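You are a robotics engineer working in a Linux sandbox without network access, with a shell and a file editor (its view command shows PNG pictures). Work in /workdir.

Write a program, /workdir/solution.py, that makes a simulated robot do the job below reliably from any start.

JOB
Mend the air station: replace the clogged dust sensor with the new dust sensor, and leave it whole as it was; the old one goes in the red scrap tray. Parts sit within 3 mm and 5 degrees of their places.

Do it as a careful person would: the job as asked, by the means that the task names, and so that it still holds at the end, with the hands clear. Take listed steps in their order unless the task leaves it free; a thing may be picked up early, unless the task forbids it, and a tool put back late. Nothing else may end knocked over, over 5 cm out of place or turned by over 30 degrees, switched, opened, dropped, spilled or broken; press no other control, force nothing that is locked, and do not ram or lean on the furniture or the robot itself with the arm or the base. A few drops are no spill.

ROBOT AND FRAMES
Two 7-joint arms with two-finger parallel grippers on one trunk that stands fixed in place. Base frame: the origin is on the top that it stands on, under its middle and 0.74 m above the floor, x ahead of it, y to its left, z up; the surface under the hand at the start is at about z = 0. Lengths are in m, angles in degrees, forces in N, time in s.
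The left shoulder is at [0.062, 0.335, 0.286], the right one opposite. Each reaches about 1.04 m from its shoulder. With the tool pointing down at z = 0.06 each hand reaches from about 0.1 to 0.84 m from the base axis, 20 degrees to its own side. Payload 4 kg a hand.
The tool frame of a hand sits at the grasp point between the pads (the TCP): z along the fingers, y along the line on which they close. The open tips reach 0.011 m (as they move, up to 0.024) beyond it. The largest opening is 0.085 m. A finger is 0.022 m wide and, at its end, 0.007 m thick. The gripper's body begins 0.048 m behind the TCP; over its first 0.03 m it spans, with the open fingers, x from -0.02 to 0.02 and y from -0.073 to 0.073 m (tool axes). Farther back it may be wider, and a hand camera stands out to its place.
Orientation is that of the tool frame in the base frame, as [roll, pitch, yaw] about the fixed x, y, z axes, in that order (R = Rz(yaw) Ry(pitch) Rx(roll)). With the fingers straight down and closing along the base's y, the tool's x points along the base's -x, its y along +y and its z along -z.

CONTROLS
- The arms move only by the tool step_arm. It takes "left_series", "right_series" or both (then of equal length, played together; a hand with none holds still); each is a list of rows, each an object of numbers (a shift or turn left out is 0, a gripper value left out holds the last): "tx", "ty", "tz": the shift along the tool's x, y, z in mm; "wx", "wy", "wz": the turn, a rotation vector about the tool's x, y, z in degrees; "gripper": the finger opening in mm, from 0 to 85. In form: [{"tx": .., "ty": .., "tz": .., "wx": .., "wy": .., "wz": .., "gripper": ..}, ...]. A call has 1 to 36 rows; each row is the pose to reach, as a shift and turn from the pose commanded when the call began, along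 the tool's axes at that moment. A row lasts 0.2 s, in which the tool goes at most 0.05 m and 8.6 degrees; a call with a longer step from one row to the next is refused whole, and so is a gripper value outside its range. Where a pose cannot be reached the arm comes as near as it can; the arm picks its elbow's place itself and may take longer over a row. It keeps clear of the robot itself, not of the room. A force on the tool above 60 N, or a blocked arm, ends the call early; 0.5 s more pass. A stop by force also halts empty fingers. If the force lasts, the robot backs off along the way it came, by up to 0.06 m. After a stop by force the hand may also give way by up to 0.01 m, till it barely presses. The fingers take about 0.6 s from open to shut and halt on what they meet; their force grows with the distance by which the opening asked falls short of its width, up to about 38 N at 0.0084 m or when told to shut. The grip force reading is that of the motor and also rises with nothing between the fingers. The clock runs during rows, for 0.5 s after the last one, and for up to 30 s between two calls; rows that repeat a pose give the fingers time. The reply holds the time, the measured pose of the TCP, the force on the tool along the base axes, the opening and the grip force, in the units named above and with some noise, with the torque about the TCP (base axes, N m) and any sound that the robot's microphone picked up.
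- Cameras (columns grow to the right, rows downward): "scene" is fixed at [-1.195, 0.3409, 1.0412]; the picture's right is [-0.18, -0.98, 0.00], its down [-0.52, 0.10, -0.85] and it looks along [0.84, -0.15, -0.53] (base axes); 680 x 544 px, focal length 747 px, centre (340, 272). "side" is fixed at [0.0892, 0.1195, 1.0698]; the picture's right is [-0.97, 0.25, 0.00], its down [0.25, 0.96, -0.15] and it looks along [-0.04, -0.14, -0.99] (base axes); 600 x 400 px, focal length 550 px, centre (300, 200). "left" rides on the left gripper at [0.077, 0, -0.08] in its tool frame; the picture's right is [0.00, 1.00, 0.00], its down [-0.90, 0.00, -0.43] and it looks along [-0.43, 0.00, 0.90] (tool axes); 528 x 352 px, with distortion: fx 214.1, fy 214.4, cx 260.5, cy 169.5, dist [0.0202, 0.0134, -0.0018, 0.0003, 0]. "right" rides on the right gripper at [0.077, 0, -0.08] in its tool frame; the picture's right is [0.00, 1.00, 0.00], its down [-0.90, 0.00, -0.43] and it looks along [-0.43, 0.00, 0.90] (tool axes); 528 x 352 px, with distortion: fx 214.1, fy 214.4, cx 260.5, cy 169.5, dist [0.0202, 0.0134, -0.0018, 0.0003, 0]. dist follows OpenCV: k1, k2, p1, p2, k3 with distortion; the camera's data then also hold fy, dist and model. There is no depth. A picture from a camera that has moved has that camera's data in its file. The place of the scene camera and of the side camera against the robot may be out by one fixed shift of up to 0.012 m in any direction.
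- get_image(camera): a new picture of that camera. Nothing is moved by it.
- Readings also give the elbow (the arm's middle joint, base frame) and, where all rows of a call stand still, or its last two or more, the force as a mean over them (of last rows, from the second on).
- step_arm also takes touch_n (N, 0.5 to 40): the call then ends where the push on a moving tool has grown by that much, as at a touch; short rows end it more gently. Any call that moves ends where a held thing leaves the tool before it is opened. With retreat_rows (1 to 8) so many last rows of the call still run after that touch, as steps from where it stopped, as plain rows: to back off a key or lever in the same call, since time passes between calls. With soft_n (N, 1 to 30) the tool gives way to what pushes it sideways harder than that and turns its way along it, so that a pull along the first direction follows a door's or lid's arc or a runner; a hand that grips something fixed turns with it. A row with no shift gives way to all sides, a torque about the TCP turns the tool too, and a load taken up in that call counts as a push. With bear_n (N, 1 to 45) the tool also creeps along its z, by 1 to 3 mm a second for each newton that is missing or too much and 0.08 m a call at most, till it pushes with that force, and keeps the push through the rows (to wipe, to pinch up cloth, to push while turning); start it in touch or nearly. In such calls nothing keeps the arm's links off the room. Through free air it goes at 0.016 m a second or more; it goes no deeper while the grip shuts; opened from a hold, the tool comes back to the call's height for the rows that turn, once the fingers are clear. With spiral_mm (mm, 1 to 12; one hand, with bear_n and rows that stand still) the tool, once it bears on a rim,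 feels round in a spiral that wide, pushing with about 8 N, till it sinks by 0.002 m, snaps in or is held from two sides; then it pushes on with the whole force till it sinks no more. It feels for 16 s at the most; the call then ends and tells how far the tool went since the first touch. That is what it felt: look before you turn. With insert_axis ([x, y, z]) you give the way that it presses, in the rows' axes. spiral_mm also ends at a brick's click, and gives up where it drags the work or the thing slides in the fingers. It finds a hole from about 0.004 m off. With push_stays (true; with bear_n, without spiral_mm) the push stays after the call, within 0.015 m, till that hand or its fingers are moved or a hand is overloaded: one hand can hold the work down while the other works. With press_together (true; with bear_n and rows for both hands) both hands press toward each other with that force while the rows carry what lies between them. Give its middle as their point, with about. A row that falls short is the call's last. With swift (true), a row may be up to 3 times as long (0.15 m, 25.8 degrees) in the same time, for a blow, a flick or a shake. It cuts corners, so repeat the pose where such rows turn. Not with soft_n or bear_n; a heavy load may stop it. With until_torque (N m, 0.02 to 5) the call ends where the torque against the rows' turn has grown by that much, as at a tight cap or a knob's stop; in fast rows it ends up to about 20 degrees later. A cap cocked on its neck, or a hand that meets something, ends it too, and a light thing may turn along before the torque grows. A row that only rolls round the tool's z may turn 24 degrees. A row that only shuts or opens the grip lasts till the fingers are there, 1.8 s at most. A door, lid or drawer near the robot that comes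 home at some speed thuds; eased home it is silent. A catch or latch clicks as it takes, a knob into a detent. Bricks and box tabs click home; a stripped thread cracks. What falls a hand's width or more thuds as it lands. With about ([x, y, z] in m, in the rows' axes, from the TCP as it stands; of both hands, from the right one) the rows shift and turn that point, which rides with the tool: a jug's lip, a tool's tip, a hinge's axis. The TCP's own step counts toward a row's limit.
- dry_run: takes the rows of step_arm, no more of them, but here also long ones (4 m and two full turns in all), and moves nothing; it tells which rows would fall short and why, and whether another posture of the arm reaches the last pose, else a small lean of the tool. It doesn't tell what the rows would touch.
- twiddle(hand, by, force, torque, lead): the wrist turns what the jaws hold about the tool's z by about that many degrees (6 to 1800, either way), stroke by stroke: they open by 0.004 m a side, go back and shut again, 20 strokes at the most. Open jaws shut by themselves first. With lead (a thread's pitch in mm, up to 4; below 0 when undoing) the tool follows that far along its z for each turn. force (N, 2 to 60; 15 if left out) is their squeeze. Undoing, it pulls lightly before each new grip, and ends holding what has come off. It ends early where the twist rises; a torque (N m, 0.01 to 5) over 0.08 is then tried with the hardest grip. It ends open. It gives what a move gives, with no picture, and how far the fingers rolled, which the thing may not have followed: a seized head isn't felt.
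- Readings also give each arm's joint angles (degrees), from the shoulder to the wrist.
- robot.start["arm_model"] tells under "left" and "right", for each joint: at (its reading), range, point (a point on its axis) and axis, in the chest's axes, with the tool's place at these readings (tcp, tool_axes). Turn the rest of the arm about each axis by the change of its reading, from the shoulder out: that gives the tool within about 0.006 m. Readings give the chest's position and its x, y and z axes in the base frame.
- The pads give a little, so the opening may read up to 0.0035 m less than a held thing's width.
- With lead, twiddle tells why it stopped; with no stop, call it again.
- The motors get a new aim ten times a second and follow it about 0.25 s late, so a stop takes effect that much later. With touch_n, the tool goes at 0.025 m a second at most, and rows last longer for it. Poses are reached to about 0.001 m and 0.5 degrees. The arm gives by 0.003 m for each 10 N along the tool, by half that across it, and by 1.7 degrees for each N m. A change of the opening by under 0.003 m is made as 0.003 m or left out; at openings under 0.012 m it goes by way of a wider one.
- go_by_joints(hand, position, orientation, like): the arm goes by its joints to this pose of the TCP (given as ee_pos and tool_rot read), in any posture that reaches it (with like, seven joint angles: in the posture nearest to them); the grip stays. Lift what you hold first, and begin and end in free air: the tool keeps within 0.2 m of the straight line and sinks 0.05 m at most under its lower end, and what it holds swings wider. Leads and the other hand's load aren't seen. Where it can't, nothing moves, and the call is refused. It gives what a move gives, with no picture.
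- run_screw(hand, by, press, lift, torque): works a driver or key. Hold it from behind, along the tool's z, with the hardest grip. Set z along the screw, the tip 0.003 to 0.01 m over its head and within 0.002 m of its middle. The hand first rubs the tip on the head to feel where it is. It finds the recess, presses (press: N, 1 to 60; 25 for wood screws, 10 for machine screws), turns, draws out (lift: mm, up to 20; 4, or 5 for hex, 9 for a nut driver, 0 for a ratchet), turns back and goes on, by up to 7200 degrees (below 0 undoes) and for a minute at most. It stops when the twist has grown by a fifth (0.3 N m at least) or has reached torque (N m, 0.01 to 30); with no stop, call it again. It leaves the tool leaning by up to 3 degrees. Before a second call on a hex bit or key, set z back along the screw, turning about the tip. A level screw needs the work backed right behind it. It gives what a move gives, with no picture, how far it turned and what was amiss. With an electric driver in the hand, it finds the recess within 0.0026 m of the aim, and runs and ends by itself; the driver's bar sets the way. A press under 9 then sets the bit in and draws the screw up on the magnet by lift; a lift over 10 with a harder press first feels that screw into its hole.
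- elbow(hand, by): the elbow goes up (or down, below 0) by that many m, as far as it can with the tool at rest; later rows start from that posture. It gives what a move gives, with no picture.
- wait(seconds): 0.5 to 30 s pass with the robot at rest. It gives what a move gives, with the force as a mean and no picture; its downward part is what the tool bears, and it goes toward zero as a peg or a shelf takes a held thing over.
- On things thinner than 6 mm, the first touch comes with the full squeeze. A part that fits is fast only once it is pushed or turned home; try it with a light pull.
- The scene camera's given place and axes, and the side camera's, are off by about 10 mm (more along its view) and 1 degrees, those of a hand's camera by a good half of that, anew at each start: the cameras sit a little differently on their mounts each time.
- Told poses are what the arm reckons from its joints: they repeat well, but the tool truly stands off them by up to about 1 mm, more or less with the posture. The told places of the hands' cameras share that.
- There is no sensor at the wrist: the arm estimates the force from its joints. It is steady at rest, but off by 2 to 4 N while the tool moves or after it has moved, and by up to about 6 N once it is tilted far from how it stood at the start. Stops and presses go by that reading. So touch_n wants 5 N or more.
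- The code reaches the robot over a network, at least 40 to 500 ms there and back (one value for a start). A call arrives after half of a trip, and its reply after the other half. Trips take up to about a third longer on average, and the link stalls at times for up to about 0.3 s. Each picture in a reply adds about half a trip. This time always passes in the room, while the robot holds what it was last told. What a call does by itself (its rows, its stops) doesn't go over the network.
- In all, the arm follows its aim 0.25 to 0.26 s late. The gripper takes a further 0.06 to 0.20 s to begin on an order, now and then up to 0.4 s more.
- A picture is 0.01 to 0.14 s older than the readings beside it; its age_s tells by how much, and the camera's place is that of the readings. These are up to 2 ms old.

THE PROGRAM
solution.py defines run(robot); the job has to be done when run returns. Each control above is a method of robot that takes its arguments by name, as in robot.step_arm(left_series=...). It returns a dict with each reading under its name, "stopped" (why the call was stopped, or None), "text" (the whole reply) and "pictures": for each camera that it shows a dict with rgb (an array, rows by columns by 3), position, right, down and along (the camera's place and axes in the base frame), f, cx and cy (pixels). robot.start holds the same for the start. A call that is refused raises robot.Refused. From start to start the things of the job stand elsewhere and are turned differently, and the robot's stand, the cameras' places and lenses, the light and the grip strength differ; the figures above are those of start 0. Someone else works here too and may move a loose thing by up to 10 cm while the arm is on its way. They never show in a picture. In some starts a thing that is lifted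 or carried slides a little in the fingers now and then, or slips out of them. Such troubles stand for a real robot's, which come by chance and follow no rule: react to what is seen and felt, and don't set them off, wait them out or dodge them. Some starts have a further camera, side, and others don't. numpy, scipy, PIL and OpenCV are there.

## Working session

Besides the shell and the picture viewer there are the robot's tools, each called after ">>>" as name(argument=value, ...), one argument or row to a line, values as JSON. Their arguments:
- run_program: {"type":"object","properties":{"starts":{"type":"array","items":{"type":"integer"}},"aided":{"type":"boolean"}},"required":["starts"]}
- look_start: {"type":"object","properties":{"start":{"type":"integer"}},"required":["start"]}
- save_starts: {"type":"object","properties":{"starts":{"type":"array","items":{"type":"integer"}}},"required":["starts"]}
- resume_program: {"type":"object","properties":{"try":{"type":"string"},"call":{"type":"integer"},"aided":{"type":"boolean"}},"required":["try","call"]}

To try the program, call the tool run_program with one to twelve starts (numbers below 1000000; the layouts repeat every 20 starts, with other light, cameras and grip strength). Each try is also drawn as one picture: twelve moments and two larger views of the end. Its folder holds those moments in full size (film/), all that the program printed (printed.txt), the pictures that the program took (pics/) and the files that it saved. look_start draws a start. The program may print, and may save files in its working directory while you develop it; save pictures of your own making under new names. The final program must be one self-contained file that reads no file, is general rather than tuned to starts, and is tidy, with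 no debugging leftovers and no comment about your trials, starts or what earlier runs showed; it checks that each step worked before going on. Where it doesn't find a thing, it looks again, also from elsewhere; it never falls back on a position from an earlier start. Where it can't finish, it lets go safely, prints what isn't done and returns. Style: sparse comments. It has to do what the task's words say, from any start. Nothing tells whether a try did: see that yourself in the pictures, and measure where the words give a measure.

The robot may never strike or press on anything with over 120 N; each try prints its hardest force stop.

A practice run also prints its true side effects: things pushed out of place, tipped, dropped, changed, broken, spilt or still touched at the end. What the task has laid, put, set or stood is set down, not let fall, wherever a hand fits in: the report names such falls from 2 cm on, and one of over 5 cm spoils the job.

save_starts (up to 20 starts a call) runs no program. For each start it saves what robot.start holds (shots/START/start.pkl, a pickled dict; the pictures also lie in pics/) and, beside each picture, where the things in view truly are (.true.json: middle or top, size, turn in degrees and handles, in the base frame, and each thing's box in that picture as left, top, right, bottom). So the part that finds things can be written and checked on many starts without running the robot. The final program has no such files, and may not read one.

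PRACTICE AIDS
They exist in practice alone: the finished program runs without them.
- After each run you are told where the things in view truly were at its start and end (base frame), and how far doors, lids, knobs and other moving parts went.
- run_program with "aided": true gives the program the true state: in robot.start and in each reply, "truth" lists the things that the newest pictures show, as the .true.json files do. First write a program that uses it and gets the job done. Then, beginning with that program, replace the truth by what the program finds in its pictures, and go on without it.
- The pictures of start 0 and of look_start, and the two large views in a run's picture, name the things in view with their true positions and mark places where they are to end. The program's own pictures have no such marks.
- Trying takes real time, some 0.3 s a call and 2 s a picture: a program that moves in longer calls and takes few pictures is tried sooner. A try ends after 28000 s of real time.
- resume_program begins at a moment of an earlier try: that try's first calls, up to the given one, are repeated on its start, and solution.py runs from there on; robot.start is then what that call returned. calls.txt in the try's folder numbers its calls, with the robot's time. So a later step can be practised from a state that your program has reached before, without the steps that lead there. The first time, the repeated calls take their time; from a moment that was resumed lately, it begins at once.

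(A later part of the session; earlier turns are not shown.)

```bash
cd /workdir && sed -n 140,233p src/a_geometry.py; cat src/d_arms.py
```

```text
def lowest_tip(tool, opening):
    tips = [(x, y, tip_depth(opening)) for x in (-.011, .011) for y in (-opening / 2 - .007, opening / 2 + .007)]
    return place(tool, np.array(tips))[..., 2].min(-1)


def backed(tool, distance):
    """The tool drawn back by distance, as steeply as its pads' plane allows."""
    across = tool[..., :3, 1]
    way = np.array([0, 0, 1]) - across[..., 2:] * across
    tool = tool.copy()
    tool[..., :3, 3] += distance * way / np.linalg.norm(way, axis=-1, keepdims=True)
    return tool


def hand_spheres(opening):
    """Rows of x, y, z, radius and the clearance wanted, in the tool frame."""
    tip, half = 1000 * tip_depth(opening), 500 * opening
    rows = []
    for s in (-1, 1):
        rows += [(x, s * (half + y), tip - z, 0, 4) for z in (0, 9, 19, 30) for x in (-11, 11) for y in (0, 7)]
        rows += [(0, s * (half + 3.5), tip - 3.5, 3.5, 4)]
        rows += [(x, s * (half + r), tip - z, r, 4) for x in (-4.5, 4.5) for z, r in ((10, 5), (20, 6.5), (32, 6.5))]
        rows += [(0, s * (half + 9), tip - 42, 11, 4), (0, s * (half + 14), tip - 55, 16, 6)]
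        rows += [(0, s * (42 + .35 * half), z, 19, 10) for z in (-62, -85)]
        rows += [(0, s * 20, -69, 22, 8), (0, s * 20, -92, 24, 10), (55, s * 20, -155, 32, 15)]
    rows += [(-40, 0, -103, 24, 12), (83, 0, -100, 22, 15), (52, 0, -108, 20, 12)]
    rows += [(0, 0, z, 42, 15) for z in (-120, -155)] + [(0, 0, z, 48, 25) for z in (-200, -255, -310)]
    return np.array(rows) / 1000


def load_spheres(name, in_hand):
    """Points over the underside and the top rim of a held thing."""
    size = SIZE[name]
    grid = [np.linspace(-s / 2, s / 2, math.ceil(s / .022) + 1) for s in size]
    points = place(in_hand, np.array(list(itertools.product(*grid))))
    return np.c_[points, np.zeros(len(points)), np.full(len(points), .012)]


def posture(hand, tools):
    """Joint angles, elbow and shoulder-to-wrist span for tool poses, with the elbow straight up."""
    span = tools[:, :3, 3] - WRIST * tools[:, :3, 2] - SHOULDER[hand]
    reach = np.linalg.norm(span, axis=1)
    swing = np.arctan2(span[:, 1], span[:, 0])
    bend = np.arccos(np.clip((reach ** 2 - UPPER_ARM ** 2 - FOREARM ** 2) / (2 * UPPER_ARM * FOREARM), -1, 1))
    lean = np.arccos(span[:, 2] / reach) - np.arctan2(FOREARM * np.sin(bend), UPPER_ARM + FOREARM * np.cos(bend))

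    def link(angle):
        return np.stack([np.sin(angle) * np.cos(swing), np.sin(angle) * np.sin(swing), np.cos(angle)], 1)

    across = np.stack([-np.sin(swing), np.cos(swing), 0 * swing], 1)
    axes = np.stack([link(lean + bend + np.pi / 2), across, link(lean + bend)], 1)
    m = axes @ (tools[:, :3, :3] * [-1, -1, 1])
    twists = np.abs([np.arctan2(m[:, 1, 2], m[:, 0, 2]), np.arctan2(m[:, 2, 1], -m[:, 2, 0])])
    side = np.where((twists.T / [130, 155]).max(1) < ((np.pi - twists.T) / [130, 155]).max(1), 1, -1)
    joints = np.stack([swing, lean, 0 * swing, bend, np.arctan2(side * m[:, 1, 2], side * m[:, 0, 2]),
                       side * np.arccos(np.clip(m[:, 2, 2], -1, 1)),
                       np.arctan2(side * m[:, 2, 1], -side * m[:, 2, 0])], 1)
    return np.degrees(joints) * JOINT_SIGN[hand], SHOULDER[hand] + UPPER_ARM * link(lean), reach


def arm_spheres(hand, tools, shape, elbows):
    """Centres, radii and wanted clearances of the hand's shape and the arm's links, for each tool pose."""
    wrists = (tools[:, :3, 3] - WRIST * tools[:, :3, 2])[:, None]
    elbows = elbows[:, None]
    share = np.linspace(.2, 1, 5)[:, None]
    links = [wrists + share * (elbows - wrists), elbows + share[:4] * (SHOULDER[hand] - elbows)]
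    centres = np.concatenate([place(tools, shape[:, :3])] + links, 1)
    return centres, np.r_[shape[:, 3], np.full(9, .055)], np.r_[shape[:, 4], np.full(9, .03)]


def trunk_distance(hand, points):
    """Distance to the mast and to the other arm's column."""
    def column(centre, radius, height):
        out = np.linalg.norm(points[..., :2] - centre[:2], axis=-1) - radius
        over = points[..., 2] - height
        return np.hypot(np.maximum(out, 0), np.maximum(over, 0)) + np.minimum(np.maximum(out, over), 0)

    foot, along = np.array([0, 0, .115]), np.array([-.26, 0, .966])
    run = np.maximum((points - foot) @ along, 0)[..., None]
    pole = np.linalg.norm(points - foot - run * along, axis=-1) - .024
    plate = box_distance(points, frame(-.025, 0, .1025), (.19, .058, .027))
    return np.minimum.reduce([pole, plate, column(np.zeros(2), .053, .045), column(np.zeros(2), .045, .09),
                              column(SHOULDER[OTHER[hand]], .055, .34)])


def crowding(gap, wanted):
    """Cost of clearances (last axis) that fall short of what is wanted."""
    short = np.clip(1 - gap / wanted, 0, None).max(-1)
    return 3 * short ** 2 + BARRED * np.clip((short - .8) * 10, 0, None)


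def overshoot(value, easy, limit):
    part = np.clip((value - easy) / (limit - easy), 0, None)
    return 2 * part ** 2 + BARRED * np.clip((part - 1) * 10, 0, None)


# ---------------------------------------------------------------- moving

class Trouble(Exception):
    """A step did not go as planned; the job takes stock and goes on from there."""


class Slipped(Trouble):
    """The held thing has left the fingers."""


class NoWay(Trouble):
    """No free way was found, and the hand has not moved."""


class Stuck(Trouble):
    """There is nothing left to try."""


class Load:
    """A thing in a hand, with its pose in the tool frame."""

    def __init__(self, grasp, destination):
        self.hand, self.name, self.width = grasp.hand, grasp.name, grasp.width
        self.pose = np.linalg.inv(grasp.tool)
        self.destinations = [destination] * 2

    def grasp(self):
        return Grasp(self.hand, self.name, np.linalg.inv(self.pose), self.width)


class Arms:
    def __init__(self, robot, room):
        self.robot, self.room, self.readings = robot, room, dict(robot.start)
        self.load = None
        self.latched = True

    def call(self, control, **arguments):
        try:
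            reply = getattr(self.robot, control)(**arguments)
        except self.robot.Refused as refusal:
            raise Trouble(f"{control} was refused: {refusal}") from refusal
        self.readings.update({key: value for key, value in reply.items() if key.startswith(HANDS)})
        for sound in re.findall("pop|snap", str(reply.get("heard"))):
            self.latched = sound == "snap"
        return reply

    def tool(self, hand):
        pose = frame(*self.readings[hand + "_ee_pos"])
        pose[:3, :3] = Rotation.from_euler("xyz", self.readings[hand + "_tool_rot"], degrees=True).as_matrix()
        return pose

    def opening(self, hand):
        return float(np.clip(self.readings[hand + "_opening"], 0, .085))

    def tip_height(self, hand):
        return lowest_tip(self.tool(hand), self.opening(hand))

    def lift_force(self, hand):
        return self.readings[hand + "_wrist_force"][2]

    def holds(self, hand):
        return self.load is not None and self.load.hand == hand

    def load_bottom(self):
        pose = self.tool(self.load.hand) @ self.load.pose
        return pose[2, 3] - half_height(self.load.name, pose)

    def shape(self, hand):
        shape = hand_spheres(self.opening(hand))
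        return np.r_[shape, load_spheres(self.load.name, self.load.pose)] if self.holds(hand) else shape

    def spheres(self, hand):
        elbow = np.array([self.readings[hand + "_elbow"]])
        centres, radii, _ = arm_spheres(hand, self.tool(hand)[None], self.shape(hand), elbow)
        return centres[0], radii

    def solids(self):
        return self.room.solids([self.load.name] if self.load else [])

    def fingers(self, hand, opening):
        self.call("step_arm", **{hand + "_series": [{"gripper": 1000 * opening}]})

    def follow(self, hand, poses, **guard):
        """Play the poses as rows; tell whether a stop cut them short."""
        while poses:
            start, rows = self.tool(hand), []
            for pose in poses[:36]:
                step = offset(start, pose)
                if np.linalg.norm(step[3:]) > 2.6:
                    break
                values = np.r_[1000 * step[:3], np.degrees(step[3:])]
                rows.append(dict(zip(("tx", "ty", "tz", "wx", "wy", "wz"), values.tolist())))
            stopped = self.call("step_arm", **{hand + "_series": rows}, **guard)["stopped"]
            if self.holds(hand):
                self.room.pose[self.load.name] = self.tool(hand) @ self.load.pose
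                if self.opening(hand) < self.load.width - .005:
                    raise Slipped(f"the {LABEL[self.load.name]} left the fingers")
            if stopped:
                return True
            poses = poses[len(rows):]
        return False

    def straight(self, hand, goal, step=.012):
        """A free move that has to arrive; a hand that was pressing needs a second go."""
        for _ in range(3):
            stopped = self.follow(hand, line(self.tool(hand), goal, step))
            if np.linalg.norm(offset(goal, self.tool(hand))[:3]) < .002 or stopped and abs(self.lift_force(hand)) > 15:
                break
        self.check_arrival(hand, goal)

    def shift_up(self, hand, height, step=.001):
        """Change the commanded height, whether or not the hand can follow."""
        self.follow(hand, line(self.tool(hand), raised(self.tool(hand), height), step))

    def arrived(self, hand, goal):
        miss = offset(goal, self.tool(hand))
        return np.linalg.norm(miss[:3]) < .005 and np.linalg.norm(miss[3:]) < .05

    def check_arrival(self, hand, goal):
        if not self.arrived(hand, goal):
            raise Trouble(f"the {hand} hand did not get where it was sent")

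    def rise(self, hand, height, step=.01):
        self.straight(hand, raised(self.tool(hand), height), step)

    def feel(self, hand, goal, step, force=7):
        """Move until the hand touches something; tell whether it did."""
        return self.follow(hand, line(self.tool(hand), goal, step), touch_n=force)

    def go(self, hand, goal, lowest=.10):
        """Travel to goal, clear of the things, the trunk and the other arm."""
        if self.holds(hand):
            lowest = self.tool(hand)[2, 3] - self.load_bottom() + OVER_TABLE - .002
        for clearance in (.03, .08, .16):
            self.make_room(hand, line(self.tool(hand), goal, .04), clearance)
            way = route(self.room, hand, self.tool(hand), goal, self.shape(hand), self.solids(),
                        self.spheres(OTHER[hand]), lowest, self.holds(hand))
            if way:
                break
        else:
            self.room.balked[hand].append(goal)
            raise NoWay(f"no free way for the {hand} hand")
        self.travel(hand, way)

    def swing(self, hand, goal):
        """A short move by the joints, which also sets the elbow straight up; its reply, or None if refused."""
        joints = posture(hand, goal[None])[0][0]
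        angles = Rotation.from_matrix(goal[:3, :3]).as_euler("xyz", degrees=True)
        with contextlib.suppress(Trouble):
            return self.call("go_by_joints", hand=hand, position=goal[:3, 3].tolist(), orientation=angles.tolist(),
                             like=joints.tolist())

    def elbow_astray(self, hand):
        return np.linalg.norm(posture(hand, self.tool(hand)[None])[1][0] - self.readings[hand + "_elbow"])

    def travel(self, hand, way):
        """Follow a route in stretches, raising the elbow again where the arm lets it wander.

        Where the upper arm stands upright, rows would wind the shoulder, so an empty hand goes by the joints.
        """
        empty = not self.holds(hand)
        leans = posture(hand, np.array(way))[0][:, 1]
        upright = [empty and lean < 12 and pose[2, 3] > .09 for lean, pose in zip(leans, way)]
        done = 0
        while done < len(way):
            start, end = self.tool(hand), done + 1
            while (end < min(len(way), done + (5 if upright[done] else 14)) and upright[end] == upright[done]
                   and np.linalg.norm(offset(start, way[end])[3:]) < .6):
                end += 1
            pose = way[end - 1]
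            swung = upright[done] and self.swing(hand, pose)
            stopped = swung["stopped"] if swung else self.follow(hand, way[done:end])
            if not stopped and (self.elbow_astray(hand) > .055 or not self.arrived(hand, pose)):
                if not (empty and pose[2, 3] > .09 and self.swing(hand, pose)):
                    self.call("elbow", hand=hand, by=.2)
                    stopped = not self.arrived(hand, pose) and self.follow(hand, line(self.tool(hand), pose, .02))
                log("   elbow", hand, empty, round(self.elbow_astray(hand), 3))
            if stopped or not self.arrived(hand, pose):
                self.room.balked[hand].append(self.tool(hand))
                self.follow(hand, line(self.tool(hand), start, .02))
                self.call("elbow", hand=hand, by=.2)
                raise Trouble(f"the {hand} hand was held up on its way")
            done = end

    def make_room(self, hand, poses, clearance):
        """Park the other arm if it stands within clearance of this hand's poses."""
        idle, poses = OTHER[hand], np.array(poses)
        centres, radii, _ = arm_spheres(hand, poses, hand_spheres(.085), posture(hand, poses)[1])
        swept = centres[:, radii > .015].reshape(-1, 3), np.tile(radii[radii > .015], len(poses))
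        now = arms_gap(*self.spheres(idle), *swept).min()
        if now > clearance or self.holds(idle):
            return
        spots = np.array([frame(*(SHOULDER[idle][:2] + radius * bearing), z)
                          @ pointing_down(math.degrees(math.atan2(bearing[1], bearing[0])) + turn)
                          for bearing in self.room.BEARINGS for radius in (.25, .29, .33, .38, .44, .5)
                          for z in (.18, .25, .34) for turn in (-50, 0, 50)])
        shape, busy = self.shape(idle), self.spheres(hand)
        cost = self.room.cost(idle, spots, shape, [], busy, LEEWAY)
        spots, cost = spots[cost < BARRED], cost[cost < BARRED]
        centres, radii, _ = arm_spheres(idle, spots, shape, posture(idle, spots)[1])
        gap = arms_gap(centres[:, radii > .015], radii[radii > .015], *swept).min(1)
        cost += 12 * np.clip(1 - gap / .16, 0, None) ** 2 + 4 * (spots[:, 0, 3] < .04)
        cost += 2 * np.linalg.norm(spots[:, :3, 3] - self.tool(idle)[:3, 3], axis=1)
        spots = [spots[i] for i in np.argsort(cost) if gap[i] > now + .01]
        for _ in range(4):
            way = spots and route(self.room, idle, self.tool(idle), spots[0], shape, self.solids(), busy, .14)
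            if way:
                self.travel(idle, way)
                return
            spots = [spot for spot in spots if apart(spot, spots[0]) > .06]
```

```bash
cd /workdir && cat src/e_job.py
```

```text
# ---------------------------------------------------------------- the job

class Job:
    STEPS, TROUBLES = 120, 24
    NUDGES = ((0, 0), (0, 0), (1, 0), (-1, 0), (0, 1), (0, -1), (1, 1), (-1, -1), (1, -1), (-1, 1), (2, 0), (-2, 0))
    VANTAGES = ((.25, 0), (.12, -.15), (.12, .15), (.38, -.15), (.38, .15), (.25, -.28), (.25, .28), (.48, 0))
    SIDES = (((-95, -75, -55), .08), ((-10, 10), .17), ((95, 75, 55), .08), ((-35, -25), .06), ((35, 25), .06))

    def __init__(self, robot):
        self.room = Room([robot.start[hand + key] for hand in HANDS for key in ("_ee_pos", "_elbow")])
        self.arms = Arms(robot, self.room)
        self.eyes = Eyes(self.arms, self.room)
        self.calibrated = set()
        self.vantages = itertools.cycle(self.VANTAGES)
        self.grasp = None
        self.failed_grasps, self.failed_holds, self.relays, self.dragged = [], [], [], []

    # -- looking

    def watch_from(self, hand, tools, target):
        """Take the hand to the handiest pose, turned like one of tools, that shows target; tell whether it went."""
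        arms = self.arms
        views, effort = (np.concatenate(part) for part in zip(*(view_poses(tool, target) for tool in tools)))
        fixed_arm = arms.spheres(OTHER[hand]) if arms.holds(OTHER[hand]) else None
        cost = effort + self.room.cost(hand, views, arms.shape(hand), arms.solids(), fixed_arm, LEEWAY)
        cost += 60 * arms.holds(hand) * (views[:, 2, 3] - views[:, 2, 3].min())
        if cost.min() < BARRED:
            with contextlib.suppress(NoWay):
                arms.go(hand, views[cost.argmin()])
                return True
        return False

    def overlook(self, hand, target, height, turns=(-30, 0, 30), leans=(0, -12, -24)):
        toward = target[:2] - SHOULDER[hand][:2]
        heading = math.degrees(math.atan2(toward[1], toward[0]))
        tools = [frame(z=height) @ pointing_down(heading + turn, lean) for turn in turns for lean in leans]
        return self.watch_from(hand, tools, target)

    def see(self, hand, name=None, may_hide=False):
        """Look, closely at the named thing; tell whether everything is where it was thought to be."""
        changes = self.eyes.changes
        seen = self.eyes.look(hand, [name] if name else [])
        if name and name not in seen and not may_hide:
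            self.eyes.lose(name)
            raise Trouble(f"the {LABEL[name]} is not to be seen where it was")
        return self.eyes.changes == changes

    def survey(self):
        for hand in HANDS:
            self.eyes.look(hand, SIZE)
        for hand in HANDS:
            if self.overlook(hand, np.array([.25, 0, 0]), .24, leans=(-12,)):
                self.eyes.look(hand, SIZE)

    def look_round(self, hand):
        """Chart more of the table, from another place each time."""
        if self.overlook(hand, np.array([*next(self.vantages), 0]), .19, (-40, 0, 40)):
            self.eyes.look(hand)

    def search(self, name):
        """Look for a thing round where it was last, then all over the table."""
        views = []
        if name not in self.eyes.unseen:
            last = self.room.pose[name][:3, 3]
            hands = sorted(HANDS, key=lambda hand: np.linalg.norm(self.arms.tool(hand)[:3, 3] - last))
            views = [(hand, last, height, turns) for hand in hands
                     for height, turns in ((.06, range(-90, 91, 30)), (.15, (-70, -40)), (.15, (70, 40)))]
        views += [(hand, np.array([x, y, 0]), .19, (-40, 0, 40)) for x, y in self.VANTAGES for hand in HANDS]
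        for hand, target, height, turns in views:
            if self.overlook(hand, target, height, turns):
                self.arms.fingers(hand, .085)
                if name in self.eyes.look(hand, [name]):
                    return
        raise Stuck(f"the {LABEL[name]} is nowhere to be found")

    def calibrate(self, hand):
        """Learn how the hand's camera sits from views of the station from several sides."""
        self.eyes.distrust(hand)
        for turns, height in self.SIDES:
            station = self.room.pose["base"][:3, 3]
            if self.eyes.unsure(hand) > .00105 and self.overlook(hand, station, height, turns, (0, -12, 12)):
                self.see(hand, "base")
        self.calibrated.add(hand)

    # -- choosing

    def goals(self, name, destination):
        """The poses in which a thing may end on the base or in the tray."""
        anchor, pose = self.room.pose[destination], self.room.pose[name]
        if destination == "tray":
            lie = levelled(pose).T
            floor = TRAY_FLOOR - SIZE["tray"][2] / 2
            return [anchor @ frame(z=floor + half_height(name, lie), yaw=yaw) @ lie for yaw in range(0, 360, 30)]
        seats = [anchor @ frame(z=SEAT[name], yaw=yaw) for yaw in (0, 180)]
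        return seats if name == "new" else seats[:1]

    def plan_goal(self, grasp, destination):
        if destination is None:
            return best_spot(self.room, grasp)
        return best_goal(self.room, grasp, self.goals(grasp.name, destination))

    def mistrust(self, grasp):
        return 5 * sum((other.hand, other.name) == (grasp.hand, grasp.name)
                       and np.linalg.norm(offset(other.tool, grasp.tool)[3:]) < .2 for other in self.failed_grasps)

    def plan_transfer(self, name, destination):
        """The cheapest grasp that serves both for taking and for putting, as (cost, grasp)."""
        best, pose = (BARRED, None), self.room.pose[name]
        options = grasps(self.room, name, name not in self.eyes.on and (destination != "base" or tilt_of(pose) > 3))
        for grasp in options:
            grasp.cost += 1.5 * (grasp.hand not in self.calibrated) + self.mistrust(grasp)

        def at_least(grasp):
            return grasp.cost + (0 if destination else (ways_down(grasp, pose) or [(BARRED,)])[0][0])

        for grasp in sorted(options, key=at_least)[:60 if destination else 14]:
            if at_least(grasp) + .3 < best[0]:
                cost = grasp.cost + self.plan_goal(grasp, destination)[0]
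                best = min(best, (cost, grasp), key=lambda option: option[0])
        return best

    # -- taking

    def reach(self, grasp):
        """Look at the thing and come down round it; tell whether all was still as the grasp was planned for."""
        arms, room, hand, name = self.arms, self.room, grasp.hand, grasp.name
        changes, self.grasp = self.eyes.changes, grasp
        if hand not in self.calibrated:
            self.calibrate(hand)
        if self.eyes.changes != changes:
            return False
        arms.fingers(hand, grasp.approach)
        if self.watch_from(hand, [room.pose[name] @ grasp.tool], room.pose[name][:3, 3]) and not self.see(hand, name):
            return False
        arms.go(hand, backed(room.pose[name] @ grasp.tool, .045), 0)
        if not self.see(hand, name):
            return False
        target = room.pose[name] @ grasp.tool
        arms.straight(hand, backed(target, .034))
        if arms.feel(hand, target, .003) and arms.tool(hand)[2, 3] > target[2, 3] + .003:
            raise Trouble(f"the fingers met something above the {LABEL[name]}")
        return True

    def close_on(self, grasp):
        self.arms.fingers(grasp.hand, 0)
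        if abs(self.arms.opening(grasp.hand) - grasp.width + .001) > .004:
            raise Trouble(f"the fingers did not close on the {LABEL[grasp.name]}")

    def take_up(self, grasp, destination):
        self.arms.load = Load(grasp, destination)
        self.eyes.detach(grasp.name)

    def lift(self):
        """Raise the load just clear of what it lay on."""
        arms, hand = self.arms, self.arms.load.hand
        clear = OVER_STATION if self.over_station(arms.load.name, .004) else OVER_TABLE
        if arms.load_bottom() < clear - .012:
            arms.rise(hand, .008, .002)
        if arms.load_bottom() < clear - .002:
            arms.rise(hand, clear - arms.load_bottom(), .008)

    def over_station(self, name, margin):
        points = place(self.room.pose[name], load_spheres(name, np.eye(4))[:, :3])
        return box_distance(points, self.room.pose["base"], SIZE["base"] + [0, 0, 1]).min() < margin

    def transfer(self, name, destination):
        """Take a thing to the base, to the tray or (None) to a free spot on the table."""
        if quarter_turns(name, self.room.pose[name]) or destination == "base" and tilt_of(self.room.pose[name]) > 8:
            destination = None
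        cost, grasp = self.plan_transfer(name, destination)
        if cost > 8 and destination and (grasp is None or self.relays.count(name) < 2):
            relay_cost, relay = self.plan_transfer(name, None)
            if relay_cost + 3 < cost:
                grasp, destination = relay, None
                self.relays.append(name)
        log("transfer", name, destination, round(cost, 1), grasp and (grasp.hand, grasp.width, round(180 - tilt_of(grasp.tool))))
        if grasp is None:
            self.drag(name)
        elif self.reach(grasp):
            self.close_on(grasp)
            self.take_up(grasp, destination)

    def drag(self, name):
        """Draw a part that leaves no room for the fingers into the open, with their tips on its top."""
        arms = self.arms
        shift, ways = drags(self.room, name)
        log("drag", name, shift, ways and (ways[0].hand, ways[0].cost))
        self.dragged.append(name)
        if self.dragged.count(name) > 10:
            raise Stuck(f"found no way to take the {LABEL[name]}")
        if not ways or name in self.eyes.on:
            self.eyes.lose(name)
            raise Trouble(f"there is no room for the fingers at the {LABEL[name]}")
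        way = min(ways, key=lambda way: way.cost + self.mistrust(way))
        if self.reach(way):
            arms.feel(way.hand, raised(arms.tool(way.hand), -.008), .001)
            arms.shift_up(way.hand, -.001)
            arms.follow(way.hand, line(arms.tool(way.hand), frame(*shift) @ arms.tool(way.hand), .002))
            self.room.pose[name] = frame(*shift) @ self.room.pose[name]
            self.eyes.jostle(name, 4, 4)
            arms.rise(way.hand, .06)
            arms.fingers(way.hand, .085)
            self.grasp = None
            self.eyes.confirm(way.hand, name)

    # -- putting

    def put(self):
        """Bring the load to where it is meant to go; after two failures, to a free spot on the table."""
        load = self.arms.load
        hand, name = load.hand, load.name
        destination = load.destinations.pop() if load.destinations else None
        self.lift()
        if self.over_station(name, .004):
            self.eyes.look_at_load()
            self.lift()
        for _ in range(5):
            cost, goal = self.plan_goal(load.grasp(), destination)
            if cost > BARRED:
                self.look_round(OTHER[hand])
                raise Trouble(f"found no way to put the {LABEL[name]} down")
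            local = goal if destination is None else np.linalg.inv(self.room.pose[destination]) @ goal
            if self.hover(local, destination):
                break
        else:
            raise Trouble(f"found no steady place for the {LABEL[name]}")
        if destination == "base":
            self.seat(local)
        else:
            self.set_down(hand)
        self.let_go(destination, self.aim_at(local, destination))

    def aim_at(self, local, destination):
        return local if destination is None else self.room.pose[destination] @ local

    def tool_for(self, local, destination):
        return self.aim_at(local, destination) @ np.linalg.inv(self.arms.load.pose)

    def hover(self, local, destination):
        """Carry the load over its goal; tell whether the goal is still good."""
        arms, load, goal = self.arms, self.arms.load, self.aim_at(local, destination)
        rise = (OVER_STATION if destination == "base" else OVER_TABLE) - goal[2, 3] + half_height(load.name, goal)
        if self.watch_from(load.hand, [raised(self.tool_for(local, destination), rise - .05)], goal[:3, 3]):
            if not self.see(load.hand, destination):
                return False
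        arms.go(load.hand, raised(self.tool_for(local, destination), rise))
        return self.see(load.hand, destination if destination == "base" else None, load.name == "hood")

    def set_down(self, hand):
        """Lower the load straight down until it bears."""
        arms, name = self.arms, self.arms.load.name
        if not arms.feel(hand, raised(arms.tool(hand), .016 - arms.load_bottom()), .003):
            arms.feel(hand, raised(arms.tool(hand), -.03), .001)
        log("set down", name, round(arms.load_bottom(), 4))
        if arms.load_bottom() > .014:
            raise Trouble(f"the {LABEL[name]} met something on its way down")

    def seat(self, local):
        """Lower the load into its place on the base, trying a little to each side if it lands on a rim."""
        arms, hand, name = self.arms, self.arms.load.hand, self.arms.load.name
        rim, play = {"hood": (.003, .0032), "bar": (.011, .002), "new": (.006, .0019)}[name]
        if not self.eyes.load_seen:
            raise Trouble(f"cannot see how the {LABEL[name]} sits in the fingers")
        for dx, dy in self.NUDGES:
            target = self.tool_for(local @ frame(.0008 * dx, .0008 * dy), "base")
            arms.straight(hand, raised(target, max(arms.tool(hand)[2, 3] - target[2, 3], rim + .005)), .002)
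            close = arms.tool(hand)[2, 3] < target[2, 3] + rim + .011
            if close or not arms.feel(hand, raised(target, rim + .008), .003):
                arms.feel(hand, raised(target, -.01), .001)
            self.eyes.look_at_load()
            miss = offset(self.aim_at(local, "base"), self.room.pose[name])
            log("seat", name, dx, dy, np.round(1000 * miss[:3], 1), np.round(np.degrees(miss[3:]), 1), round(1000 * (arms.tool(hand)[2, 3] - target[2, 3]), 1), arms.lift_force(hand), self.eyes.load_seen)
            if miss[2] < play and np.linalg.norm(miss[:2]) < .003 and (name != "hood" or self.push_home(hand)):
                return
            arms.rise(hand, max(rim - miss[2], 0) + .008, .002)
            self.lift()
            if not self.see(hand, "base"):
                break
        raise Trouble(f"the {LABEL[name]} would not go into its place")

    def push_home(self, hand):
        """Press the hood down until its catches are heard to take."""
        arms = self.arms
        for _ in range(8):
            if not arms.latched and arms.lift_force(hand) < 42:
                arms.shift_up(hand, -.003)
        log("push", arms.lift_force(hand), arms.latched)
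        arms.shift_up(hand, max(arms.lift_force(hand), 0) / 3500, .002)
        return arms.latched

    def let_go(self, destination, goal):
        """Open the fingers, draw back and see that the thing lies as it should."""
        arms, load = self.arms, self.arms.load
        arms.load = None
        arms.fingers(load.hand, load.grasp().release)
        if destination != "base":
            goal = frame(*(self.room.pose[load.name] - goal)[:2, 3]) @ goal
        self.eyes.attach(load.name, destination, goal)
        arms.straight(load.hand, backed(arms.tool(load.hand), .045), .01)
        self.eyes.confirm(load.hand, load.name)
        self.grasp = None

    # -- the hood

    def open_station(self):
        """Hold the base down with one hand and pull the hood off with the other."""
        arms, room = self.arms, self.room
        plans = sorted(plan_opening(room), key=lambda plan: plan[0] + sum(
            8 * (hand == plan[1].hand and np.linalg.norm(spot - plan[2][2]) < .02) for hand, spot in self.failed_holds))
        if not plans:
            raise Stuck("found no way to get both hands to the station")
        grasp = plans[0][1]
        puller, holder = grasp.hand, OTHER[grasp.hand]
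        grasp.approach = grasp.width + .012
        if not self.reach(grasp):
            return
        self.close_on(grasp)
        for cost, _, (press, opening, point, _) in (plan for plan in plans if plan[1] is grasp):
            log("open", round(cost, 1), grasp.hand, opening, point)
            self.failed_holds.append((puller, point))
            target = room.pose["base"] @ press
            ready, *_, over, _ = hold_approach(target)
            shape = hand_spheres(opening)
            way = route(room, holder, arms.tool(holder), ready, shape, room.solids(), arms.spheres(puller), .10)
            if way and cost < plans[0][0] + 10:
                break
        else:
            raise NoWay("no free way for the holding hand")
        arms.fingers(holder, opening)
        arms.travel(holder, way)
        try:
            arms.feel(holder, over, .004)
            arms.check_arrival(holder, over)
            self.hold_down(holder, target)
            self.pull(grasp)
        finally:
            if apart(arms.tool(holder), over) < .006:
                arms.straight(holder, over)
            arms.straight(holder, ready)
        self.failed_holds.pop()
        self.take_up(grasp, None)
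        arms.make_room(puller, [arms.tool(puller), raised(arms.tool(puller), .1)], .16)

    def hold_down(self, holder, target):
        arms = self.arms
        idle = arms.lift_force(holder)
        touched = arms.feel(holder, raised(target, -.012), .0012)
        log("hold", touched, round(arms.tool(holder)[2, 3] - target[2, 3], 4), arms.lift_force(holder))
        if not touched or not -.006 < arms.tool(holder)[2, 3] - target[2, 3] < .003:
            raise Trouble("the holding hand missed the base's ledge")
        for _ in range(4):
            if arms.lift_force(holder) - idle < 7:
                arms.shift_up(holder, -.004, .002)

    def pull(self, grasp):
        """Draw the hood up until its catches are heard to let go, or it has risen without stirring the base."""
        arms, hand = self.arms, grasp.hand
        start, press = arms.tool(hand), arms.lift_force(OTHER[hand])
        for _ in range(5):
            arms.shift_up(hand, .003)
            log("pull", round(arms.tool(hand)[2, 3] - start[2, 3], 4), arms.lift_force(hand), arms.lift_force(OTHER[hand]), arms.latched)
            if not arms.latched:
                return
        if arms.tool(hand)[2, 3] < start[2, 3] + .012 or abs(arms.lift_force(OTHER[hand]) - press) > 1.5:
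            arms.feel(hand, start, .001)
            raise Trouble("the hood did not come off")
        arms.latched = False

    # -- the order of things

    def left_to_do(self):
        on = self.eyes.on
        goals = ((on.get("old") == "tray", "the clogged sensor is not in the scrap tray"),
                 (on.get("new") == "base", "the new sensor is not in its socket"),
                 (on.get("bar") == "base", "the clamp bar is not on its posts"),
                 (on.get("hood") == "base" and self.arms.latched, "the hood is not snapped on"))
        return [words for done, words in goals if not done]

    def advance(self):
        """Do the next thing that the state of the work calls for; tell whether the job is done."""
        eyes, on = self.eyes, self.eyes.on
        missing = [name for name in SIZE if name in eyes.missing]
        in_the_way = [name for name in SEAT if name not in on and not missing and self.over_station(name, 0)]
        if self.arms.load:
            self.put()
        elif missing:
            self.search(missing[0])
        elif not self.left_to_do():
            return self.inspect()
        elif in_the_way:
            self.transfer(in_the_way[0], "tray" if in_the_way[0] == "old" else None)
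        elif "old" not in on:
            self.transfer("old", "tray")
        elif on.get("hood") == "base":
            self.open_station()
        elif on.get("new") != "base" and on.get("bar") == "base":
            self.transfer("bar", None)
        elif on["old"] == "base":
            self.transfer("old", "tray")
        else:
            self.transfer(next(name for name in ("new", "bar", "hood") if on.get(name) != "base"), "base")
        return False

    def inspect(self):
        """Look the finished work over from above, which also leaves the hands clear of it."""
        hand = self.eyes.hand
        for name in ("old", "hood"):
            target = self.room.pose[name][:3, 3]
            for hand in (hand, OTHER[hand]):
                if self.overlook(hand, target, .12, range(-90, 91, 30)):
                    self.eyes.confirm(hand, name)
                    break
        return not self.left_to_do() and not self.eyes.missing

    def recover(self, trouble):
        """Get the hands free and see how things stand."""
        arms, eyes = self.arms, self.eyes
        if self.grasp and not isinstance(trouble, Slipped):
            self.failed_grasps.append(self.grasp)
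        grasp, self.grasp = self.grasp, None
        if arms.load and arms.opening(arms.load.hand) < arms.load.width - .005:
            name, arms.load = arms.load.name, None
            eyes.lose(name)
        if arms.load:
            self.lift()
        for hand in HANDS:
            if not arms.holds(hand) and arms.tip_height(hand) < .065:
                if grasp and grasp.hand == hand and arms.opening(hand) > .003:
                    arms.fingers(hand, min(max(grasp.approach, arms.opening(hand) + .004), .085))
                arms.straight(hand, backed(arms.tool(hand), .075 - arms.tip_height(hand)), .006)
        if grasp and not arms.load:
            arms.fingers(grasp.hand, .085)
            eyes.look(grasp.hand, [grasp.name])

    def give_up(self):
        """Set down whatever is held, gently, and lift the hands."""
        arms = self.arms
        with contextlib.suppress(Trouble):
            if arms.load:
                arms.feel(arms.load.hand, raised(arms.tool(arms.load.hand), -arms.load_bottom() - .01), .002)
        grasp, arms.load = arms.load.grasp() if arms.load else self.grasp, None
        with contextlib.suppress(Trouble):
            if grasp and .003 < arms.opening(grasp.hand) < grasp.release:
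                arms.fingers(grasp.hand, grasp.release)
        for hand in HANDS:
            with contextlib.suppress(Trouble):
                if arms.tool(hand)[2, 3] < .12:
                    arms.straight(hand, backed(arms.tool(hand), .12 - arms.tool(hand)[2, 3]), .008)

    def run(self):
        step, troubles = self.survey, 0
        for _ in range(self.STEPS):
            try:
                if step():
                    print("The air station is mended.")
                    return
                step = self.advance
            except (Trouble, ArithmeticError, LookupError, ValueError) as trouble:
                print(f"Trouble: {trouble}.")
                troubles += 1
                if isinstance(trouble, Stuck) or troubles > self.TROUBLES:
                    break
                step = functools.partial(self.recover, trouble)
        self.give_up()
        print("Not done: " + "; ".join(self.left_to_do() or ["the last look did not bear the work out"]) + ".")


def run(robot):
    Job(robot).run()
```

```bash
cd /workdir && cat src/c_z_eyes.py
```

```text
# ---------------------------------------------------------------- keeping track

# Boxes round a finger: size in x, y, z, how far behind the tip, how far out from the pad.
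FINGER_BOXES = ((.024, .009, .038, .018, .001), (.034, .022, .026, .040, .003), (.042, .060, .060, .075, .004))


def is_seated(seat, pose):
    miss = offset(seat, pose)
    return np.linalg.norm(miss[:2]) < .003 and miss[2] < .0028 and np.linalg.norm(miss[3:]) < math.radians(4.5)


class Eyes:
    """A Kalman filter over the things' poses and over how the two hand cameras sit on their mounts."""
    PART = {key: slice(6 * i, 6 * i + 6) for i, key in enumerate(HANDS + tuple(SIZE))}

    def __init__(self, arms, room):
        self.arms, self.room = arms, room
        self.mount = {hand: np.eye(4) for hand in HANDS}
        self.doubt = np.zeros((6 * len(self.PART),) * 2)
        for hand in HANDS:
            self.distrust(hand)
        self.on = {"old": "base", "bar": "base", "hood": "base"}
        self.missing, self.unseen = set(SIZE), set(SIZE)
        self.changes, self.alarms = 0, []
        self.load_seen = False
        self.hand = self.picture = None
        room.pose.update({name: frame(z=.006 + SEAT[name] if name in self.on else SIZE[name][2] / 2) for name in SIZE})
        for name in self.on:
            self.loosen([name], spread(.4, .4, 0, 0, 0, .4))

    # -- who carries whom

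    def carrier(self, name):
        return self.on.get(name, name)

    def group(self, name):
        return [other for other in self.room.pose if self.carrier(other) == self.carrier(name)]

    def face(self, name):
        """The thing whose edges tell where this one is."""
        return "hood" if self.carrier(name) == self.carrier("hood") else self.carrier(name)

    def held(self, name):
        return self.arms.load is not None and self.arms.load.name == name

    def loosen(self, names, doubt, about=None):
        """Let these things have moved as one, by doubt in the axes of the first or of about."""
        about = self.room.pose[names[0]] if about is None else about
        spread_out = np.zeros((len(self.doubt), 6))
        for name in names:
            spread_out[self.PART[name]] = carried(np.linalg.inv(self.room.pose[name]) @ about)
        self.doubt += spread_out @ doubt @ spread_out.T

    def jostle(self, name, shift, turn):
        self.loosen(self.group(name), spread(shift, shift, 0, 0, 0, turn), frame(*self.room.pose[name][:3, 3]))

    def forget(self, name):
        self.doubt[self.PART[name]] = self.doubt[:, self.PART[name]] = 0

    def lose(self, name):
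        self.missing |= set(self.group(name))
        self.changes += 1

    def miss(self, name):
        """A thing doesn't show where it should. If it has turned up there before, another has moved to hide it."""
        pose = self.room.pose[name]
        repeats = sum(other == name and apart(pose, was) < .005 for other, was in self.alarms)
        self.alarms.append((name, pose))
        loose = [other for other in SEAT if other not in self.on and other != name and not self.held(other)]
        for suspect in ([name], loose, [])[min(repeats, 2)]:
            self.lose(suspect)

    def detach(self, name):
        """The thing is in the fingers now, centred between them."""
        self.jostle(name, 1, 1)
        self.on.pop(name, None)
        self.forget(name)
        tool = self.room.pose[name] @ np.linalg.inv(self.arms.load.pose)
        self.loosen([name], spread(2, .25, 2, .4, 1.5, .3), tool)

    def attach(self, name, carrier, pose):
        """The thing has been let go at pose, on carrier or on the table."""
        self.room.pose[name] = pose
        self.forget(name)
        if carrier:
            self.on[name] = carrier
            copy = np.eye(len(self.doubt))
            copy[self.PART[name], self.PART[carrier]] = carried(np.linalg.inv(pose) @ self.room.pose[carrier])
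            self.doubt = copy @ self.doubt @ copy.T
            self.jostle(carrier, 1, 1)
        play = .5 if carrier == "base" else 2.5
        self.loosen([name], spread(play, play, 0, 0, 0, play), frame(*pose[:3, 3]))

    def distrust(self, hand):
        self.doubt[self.PART[hand], self.PART[hand]] += spread(4.5, 4.5, 4.5, .5, .5, .5)

    def unsure(self, hand):
        """How badly the sideways place of the hand's camera is known."""
        return math.sqrt(np.linalg.eigvalsh(self.doubt[self.PART[hand], self.PART[hand]][:3, :3])[-1])

    # -- one picture

    def snap(self, hand):
        picture = Picture(self.arms.call("get_image", camera=hand)["pictures"][hand])
        way = offset(self.picture.told, picture.told) if hand == self.hand else np.ones(6)
        drift = .55 * math.sqrt(min(np.linalg.norm(way * [5, 5, 5, 1, 1, 1]), 1))
        self.hand, self.picture = hand, picture
        resting = [name for name in self.room.pose if not self.held(name)]
        self.loosen(resting, spread(drift, drift, 0, 0, 0, drift / 6), frame(*picture.told[:3, 3]))

    def camera(self):
        return self.picture.told @ self.mount[self.hand]

    def blocks(self, name=None):
        """The boxes that may hide the thing, in the camera's frame."""
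        boxes = []
        for other, pose in self.room.pose.items():
            inside = name == "hood" and self.carrier(name) == self.carrier(other) or (other, name) == ("tray", "old")
            if other != name and other not in self.missing and not inside:
                boxes += [(part, size + .002) for part, size in solids_of(other, pose)]
        if name == "base":
            boxes += solids_of(name, self.room.pose[name])[3:]
        tool, opening = self.arms.tool(self.hand), self.arms.opening(self.hand)
        for side, (x, y, z, back, gap) in itertools.product((-1, 1), FINGER_BOXES):
            middle = frame(0, side * (opening / 2 + gap + y / 2), tip_depth(opening) - back)
            boxes.append((tool @ middle, np.array([x, y, z])))
        centres, radii = self.arms.spheres(OTHER[self.hand])
        boxes += [(frame(*centre), np.full(3, 1.8 * radius)) for centre, radius in zip(centres, radii) if radius > .01]
        boxes += [(frame(z=.045), np.array([.1, .1, .09])), (frame(-.025, 0, .1025), np.array([.19, .058, .027])),
                  (frame(-.04, 0, .26), np.array([.12, .05, .3]))]
        back = np.linalg.inv(self.camera())
        return [(back @ pose, size) for pose, size in boxes]

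    def expect(self, name):
        """A thing's pose in the camera's frame, its dependence on the state, and its covariance."""
        pose = np.linalg.inv(self.camera()) @ self.room.pose[name]
        link = np.zeros((6, len(self.doubt)))
        link[:, self.PART[name]], link[:, self.PART[self.hand]] = np.eye(6), -carried(np.linalg.inv(pose))
        return pose, link, link @ self.doubt @ link.T

    def surprise(self, name, fit):
        """What the fit says against what was expected, the covariance of that, and its squared size."""
        pose, _, doubt = self.expect(name)
        sight = np.r_[pose[:3, 3] @ pose[:3, :3], 0, 0, 0]
        lateral, tilt = .12 + .8 * np.linalg.norm(sight), .4 + 12 * sight @ sight
        bias = spread(lateral, lateral, lateral + .2, tilt, tilt, .2) + np.outer(sight, sight) * .004 ** 2
        doubt = doubt + 2 * fit.doubt + bias
        news = offset(pose, fit.pose) + fit.rest
        return news, doubt, news @ np.linalg.solve(doubt, news)

    def absorb(self, name, fit):
        news, doubt, size = self.surprise(name, fit)
        gain = self.doubt @ self.expect(name)[1].T @ np.linalg.inv(doubt * max(size / 16, 1))
        step = gain @ news
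        self.doubt = self.doubt - gain @ (doubt * max(size / 16, 1)) @ gain.T
        for hand in HANDS:
            self.mount[hand] = self.mount[hand] @ motion(step[self.PART[hand]])
        for other, pose in self.room.pose.items():
            self.room.pose[other] = pose @ motion(step[self.PART[other]])
            if self.held(other):
                self.arms.load.pose = self.arms.load.pose @ motion(step[self.PART[other]])

    def follow(self, name, slack):
        """Fit a thing near where it is expected."""
        pose, _, doubt = self.expect(name)
        return best_fit(self.picture, name, pose, doubt + slack, self.blocks(name), 2500)

    def patches(self, name):
        """The middles of the patches of a thing's colour, as rays, with their areas at unit distance."""
        mask = np.max([self.picture.tinted(TINT[part]) for part in (self.group(name) if name == "base" else [name])], 0)
        mask = cv2.morphologyEx(mask, cv2.MORPH_OPEN, np.ones((2, 2)))
        mask = cv2.morphologyEx(mask, cv2.MORPH_CLOSE, np.ones((9, 9)))
        mask = cv2.morphologyEx(mask, cv2.MORPH_OPEN, np.ones((4, 4)))
        for contour in cv2.findContours(mask, cv2.RETR_EXTERNAL, cv2.CHAIN_APPROX_SIMPLE)[0]:
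            patch = cv2.moments(cv2.convexHull(contour))
            if patch["m00"] > 120:
                ray = self.picture.ray((patch["m10"] / patch["m00"], patch["m01"] / patch["m00"]))
                length = np.linalg.norm(ray)
                yield self.camera()[:3, :3] @ ray / length, patch["m00"] / self.picture.focal.prod() / length ** 3

    def candidates(self, name, lies, slack, near=lambda point: True):
        """Fits of the thing to each patch of its colour; a lie is an attitude, raised to the height of the middle."""
        picture, camera, blocks = self.picture, self.camera(), self.blocks(name)
        mount_doubt, fits = self.doubt[self.PART[self.hand], self.PART[self.hand]], []
        faces = np.prod(SIZE[name]) / SIZE[name] / (2.2 if name == "base" else 1)
        for ray, area in self.patches(name):
            tries = []
            for lie in lies if ray[2] < -.35 else ():
                distance = (lie[2, 3] - camera[2, 3]) / ray[2]
                middle = camera[:3, 3] + distance * ray
                likeness = area * distance ** 2 / (np.abs(lie[2, :3]) @ faces)
                if distance > .75 or not .3 < likeness < 2.8 or not near(middle):
                    continue
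                for yaw in range(0, 180 if np.abs(lie[2, :3]).max() > .999 else 360, 15):
                    lying = frame(*middle[:2], yaw=yaw) @ lie
                    pose = np.linalg.inv(camera) @ lying
                    turn, view = carried(np.linalg.inv(lying) @ frame(*middle)), carried(np.linalg.inv(pose))
                    doubt = turn @ slack @ turn.T + view @ mount_doubt @ view.T
                    tries.append((*search(picture, name, pose, doubt, blocks, 900), doubt))
            for _, pose, doubt in sorted(tries, key=lambda entry: -entry[0])[:2 + len(lies) // 2]:
                fits.append(best_fit(picture, name, pose, doubt, blocks))
        return fits

    def relocate(self, name, fit):
        """Shift a thing, and what it carries, over the table to where the fit has it."""
        was, now = self.room.pose[name], self.camera() @ fit.pose
        if name in self.unseen:
            self.room.visited.append(tuple(now[:2, 3]))
        eye = self.camera()[:3, 3]
        middle = eye + (now[:3, 3] - eye) * (eye[2] - was[2, 3]) / (eye[2] - now[2, 3])
        turn = math.degrees(Rotation.from_matrix(now[:3, :3] @ was[:3, :3].T).as_rotvec()[2])
        if was[2, 2] > .9:
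            turn = wrap(turn, 180)
            fit.pose = fit.pose if (now[:3, 0] @ (frame(yaw=turn) @ was)[:3, 0]) > 0 else fit.pose @ frame(yaw=180)
        shift = frame(*middle[:2], yaw=turn) @ frame(*-was[:2, 3])
        for other in self.group(name):
            self.room.pose[other] = shift @ self.room.pose[other]
        self.jostle(name, 20, 20)
        self.missing -= set(self.group(name))
        self.unseen -= set(self.group(name))
        self.absorb(name, fit)
        self.changes += apart(was, self.room.pose[name]) > .008 or abs(turn) > 8

    def check(self, name, closely):
        """Confirm a thing where it should be, or find where it went; tell whether it was seen."""
        known, was = name not in self.missing, self.room.pose[name]
        loose = name in SEAT and name not in self.on and name not in self.unseen
        if loose and not known:
            return self.find(name)
        if loose and closely and tilt_of(was @ levelled(was) if name == "hood" else was) > 5 and self.find(name):
            return True
        fit = None if name in self.unseen else self.follow(name, spread(2.5, 2.5, 1, 1, 1, 2.5))
        support = .45 if name == "hood" and tilt_of(was) > 45 else .6
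        if known and fit.sound(support, .15, .25) and self.surprise(name, fit)[2] < (24 if closely else 100):
            if closely:
                self.absorb(name, fit)
            return True
        lie = frame(z=was[2, 3]) if was[2, 2] > .99 else frame(*-was[:2, 3]) @ was
        fits = self.candidates(name, [lie], spread(6, 6, .7, .7, .7, 6))
        fits = [found for found in fits if found.sound(.72, .45, .45)]
        if fit and fit.sound(.7, .25, .3):
            fits.append(fit)
        if fits:
            self.relocate(name, max(fits, key=lambda found: found.support))
            return True
        if known and fit.share > .5 and fit.colour < .2:
            self.miss(name)
        return loose and closely and self.find(name)

    def find(self, name):
        """Look for a part that may have fallen: on the table any way up, or perched on other things."""
        def lies(turns, floors):
            return [raised(turn, floor + half_height(name, turn)) for turn in turns for floor in floors]

        def perched(point):
            return any(box_distance(point, self.room.pose[other], SIZE[other] + [0, 0, .2]) < SIZE[name][0] / 2
                       for other in SIZE if other != name and other not in self.missing)

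        level = [tipped(0, 0), tipped(0, 90), tipped(0, 180)] + [tipped(1, 90)] * (name != "bar")
        aslant = level + [tipped(axis, angle + flip) for axis in (0, 1) for angle in (20, 42, 66) for flip in (0, 180)]
        fits = self.candidates(name, lies(level, [0]), spread(6, 6, .7, .7, .7, 6))
        fits = [fit for fit in fits if fit.sound(.7, .45, .45)]
        if not any(fit.support > .8 and not perched((self.camera() @ fit.pose)[:3, 3]) for fit in fits):
            leaning = self.candidates(name, lies(aslant, (.004, .02, .04)), spread(6, 6, 6, 8, 8, 6), perched)
            fits += [fit for fit in leaning if perched((self.camera() @ fit.pose)[:3, 3])]
        log("find", name, sorted([(round(f.support, 2), round(f.evidence), round(f.share, 2), round(f.colour, 2)) for f in fits])[::-1][:4])
        fits = [fit for fit in fits if fit.sound(.66, .45, .45)]
        if not fits:
            return False
        most = max(fit.support for fit in fits)
        best = max((fit for fit in fits if fit.support > most - .08), key=lambda fit: fit.evidence)
        flips = [frame(yaw=yaw) @ tipped(0, roll) for yaw in (0, 180) for roll in (0, 180)]
        blocks = self.blocks(name)
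        twins = [best] + [Fit(self.picture, name, best.pose @ flip, spread(2, 2, 2, 2, 2, 2), blocks) for flip in flips]
        last = np.linalg.inv(self.camera()) @ self.room.pose[name]
        self.settle(name, max(twins, key=lambda twin: twin.evidence - np.linalg.norm(offset(last, twin.pose)[3:])))
        return True

    def settle(self, name, fit):
        """Note a part that has been found: in its seat, in the tray, flat on the table or anyhow."""
        pose = self.camera() @ fit.pose
        upright = pose @ levelled(pose)
        level = frame(*pose[:2, 3], yaw=yaw_of(upright)) @ levelled(pose).T
        floor = pose[2, 3] - half_height(name, level)
        level = raised(level, half_height(name, level))
        seats = [self.room.pose["base"] @ frame(z=SEAT[name], yaw=yaw) @ tipped(0, roll)
                 for yaw in (0, 180) for roll in ((0, 180) if name == "bar" else (0,))]
        seats = [seat for seat in seats if is_seated(seat, pose)]
        moved = offset(self.room.pose[name], pose)
        self.changes += bool(seats) or np.linalg.norm(moved[:3]) > .008 or np.linalg.norm(moved[3:]) > .2
        self.missing.discard(name)
        if seats:
            self.attach(name, "base", seats[0])
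        elif name == "old" and tilt_of(upright) < 8 and floor < .009 and self.in_tray(pose):
            self.attach(name, "tray", raised(level, TRAY_FLOOR))
            self.changes += 1
        else:
            flat = half_height(name, pose) - half_height(name, level) < .002 and floor < .004 and not self.in_tray(pose)
            self.attach(name, None, level if flat else pose)
            self.loosen([name], spread(4, 4, 4, 6, 6, 6) * (not flat))
            self.absorb(name, fit)
        log("settle", name, self.on.get(name), np.round(pose[:3, 3], 4), round(tilt_of(pose)), round(tilt_of(upright)), round(floor, 4))

    def in_tray(self, pose):
        return (np.abs(offset(self.room.pose["tray"], pose)[:2]) < SIZE["tray"][:2] / 2 - .014).all()

    def check_load(self):
        """Measure how the held thing sits in the fingers."""
        load = self.arms.load
        tool = self.room.pose[load.name] @ np.linalg.inv(load.pose)
        self.loosen([load.name], spread(3, .05, 3, .05, 2, .05), tool)
        turn = carried(np.linalg.inv(load.pose))
        fit = self.follow(load.name, turn @ spread(5, .5, 4, .5, 4, .5) @ turn.T)
        self.load_seen = fit.support > .5
        if self.load_seen:
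            self.absorb(load.name, fit)

    def look_at_load(self):
        self.snap(self.arms.load.hand)
        self.check_load()

    def look(self, hand, wanted=()):
        """Take a picture and check every thing against it, the wanted ones closely; tell which were seen."""
        self.snap(hand)
        seen = set()
        if self.arms.holds(hand):
            self.check_load()
        faces = [self.face(name) for name in wanted]
        for name in dict.fromkeys(faces + [self.face(name) for name in SIZE]):
            if not self.held(name) and name == self.face(name) and self.check(name, name in faces):
                seen |= set(self.group(name))
        self.chart_table()
        return seen

    def confirm(self, hand, name):
        """See that a part lies where it was let go; if it doesn't, it has to be found anew."""
        if name not in self.look(hand, [name]):
            self.lose(name)
        elif self.face(name) != name:
            fit = self.follow(name, spread(2, 2, 2, 3, 3, 3))
            pose = self.camera() @ fit.pose
            log("confirm", name, round(fit.support, 2), round(fit.share, 2), round(fit.colour, 2), np.round(offset(self.room.pose[name], pose) * [1e3, 1e3, 1e3, 57, 57, 57], 1))
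            if self.on[name] == "tray":
                placed = self.in_tray(pose) and pose[2, 3] < .03
            else:
                placed = is_seated(self.room.pose[name], pose)
            if not (placed and fit.sound(.75 if name == "new" else .4, .1, .3)):
                del self.on[name]
                self.lose(name)

    def chart_table(self):
        """Note where the last picture shows bare table and where it shows something else."""
        picture = self.picture
        light, warm, green, _ = picture.tints
        shade = .12 * np.clip(1 - light, 0, 1) ** 2
        steep = np.abs(cv2.GaussianBlur(picture.slopes[LIGHT].real, (0, 0), 1)
                       + 1j * cv2.GaussianBlur(picture.slopes[LIGHT].imag, (0, 0), 1)) / (light + .1)
        plain = (light > .42) & (warm < .05) & (warm > -.055 - shade) & (np.abs(green) < .03) & (steep < .035)
        points = place(np.linalg.inv(self.camera()), self.room.cell_points().reshape(-1, 3))
        seen = picture.shows(points, [(pose, size + .008) for pose, size in self.blocks()])
        seen &= np.linalg.norm(points, axis=1) < 2.2 * self.camera()[2, 3]
        bare = picture.read(plain.astype(np.uint8), picture.project(points)) > .7
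        self.room.note_table((seen & bare).reshape(Room.CELLS), (seen & ~bare).reshape(Room.CELLS))
```

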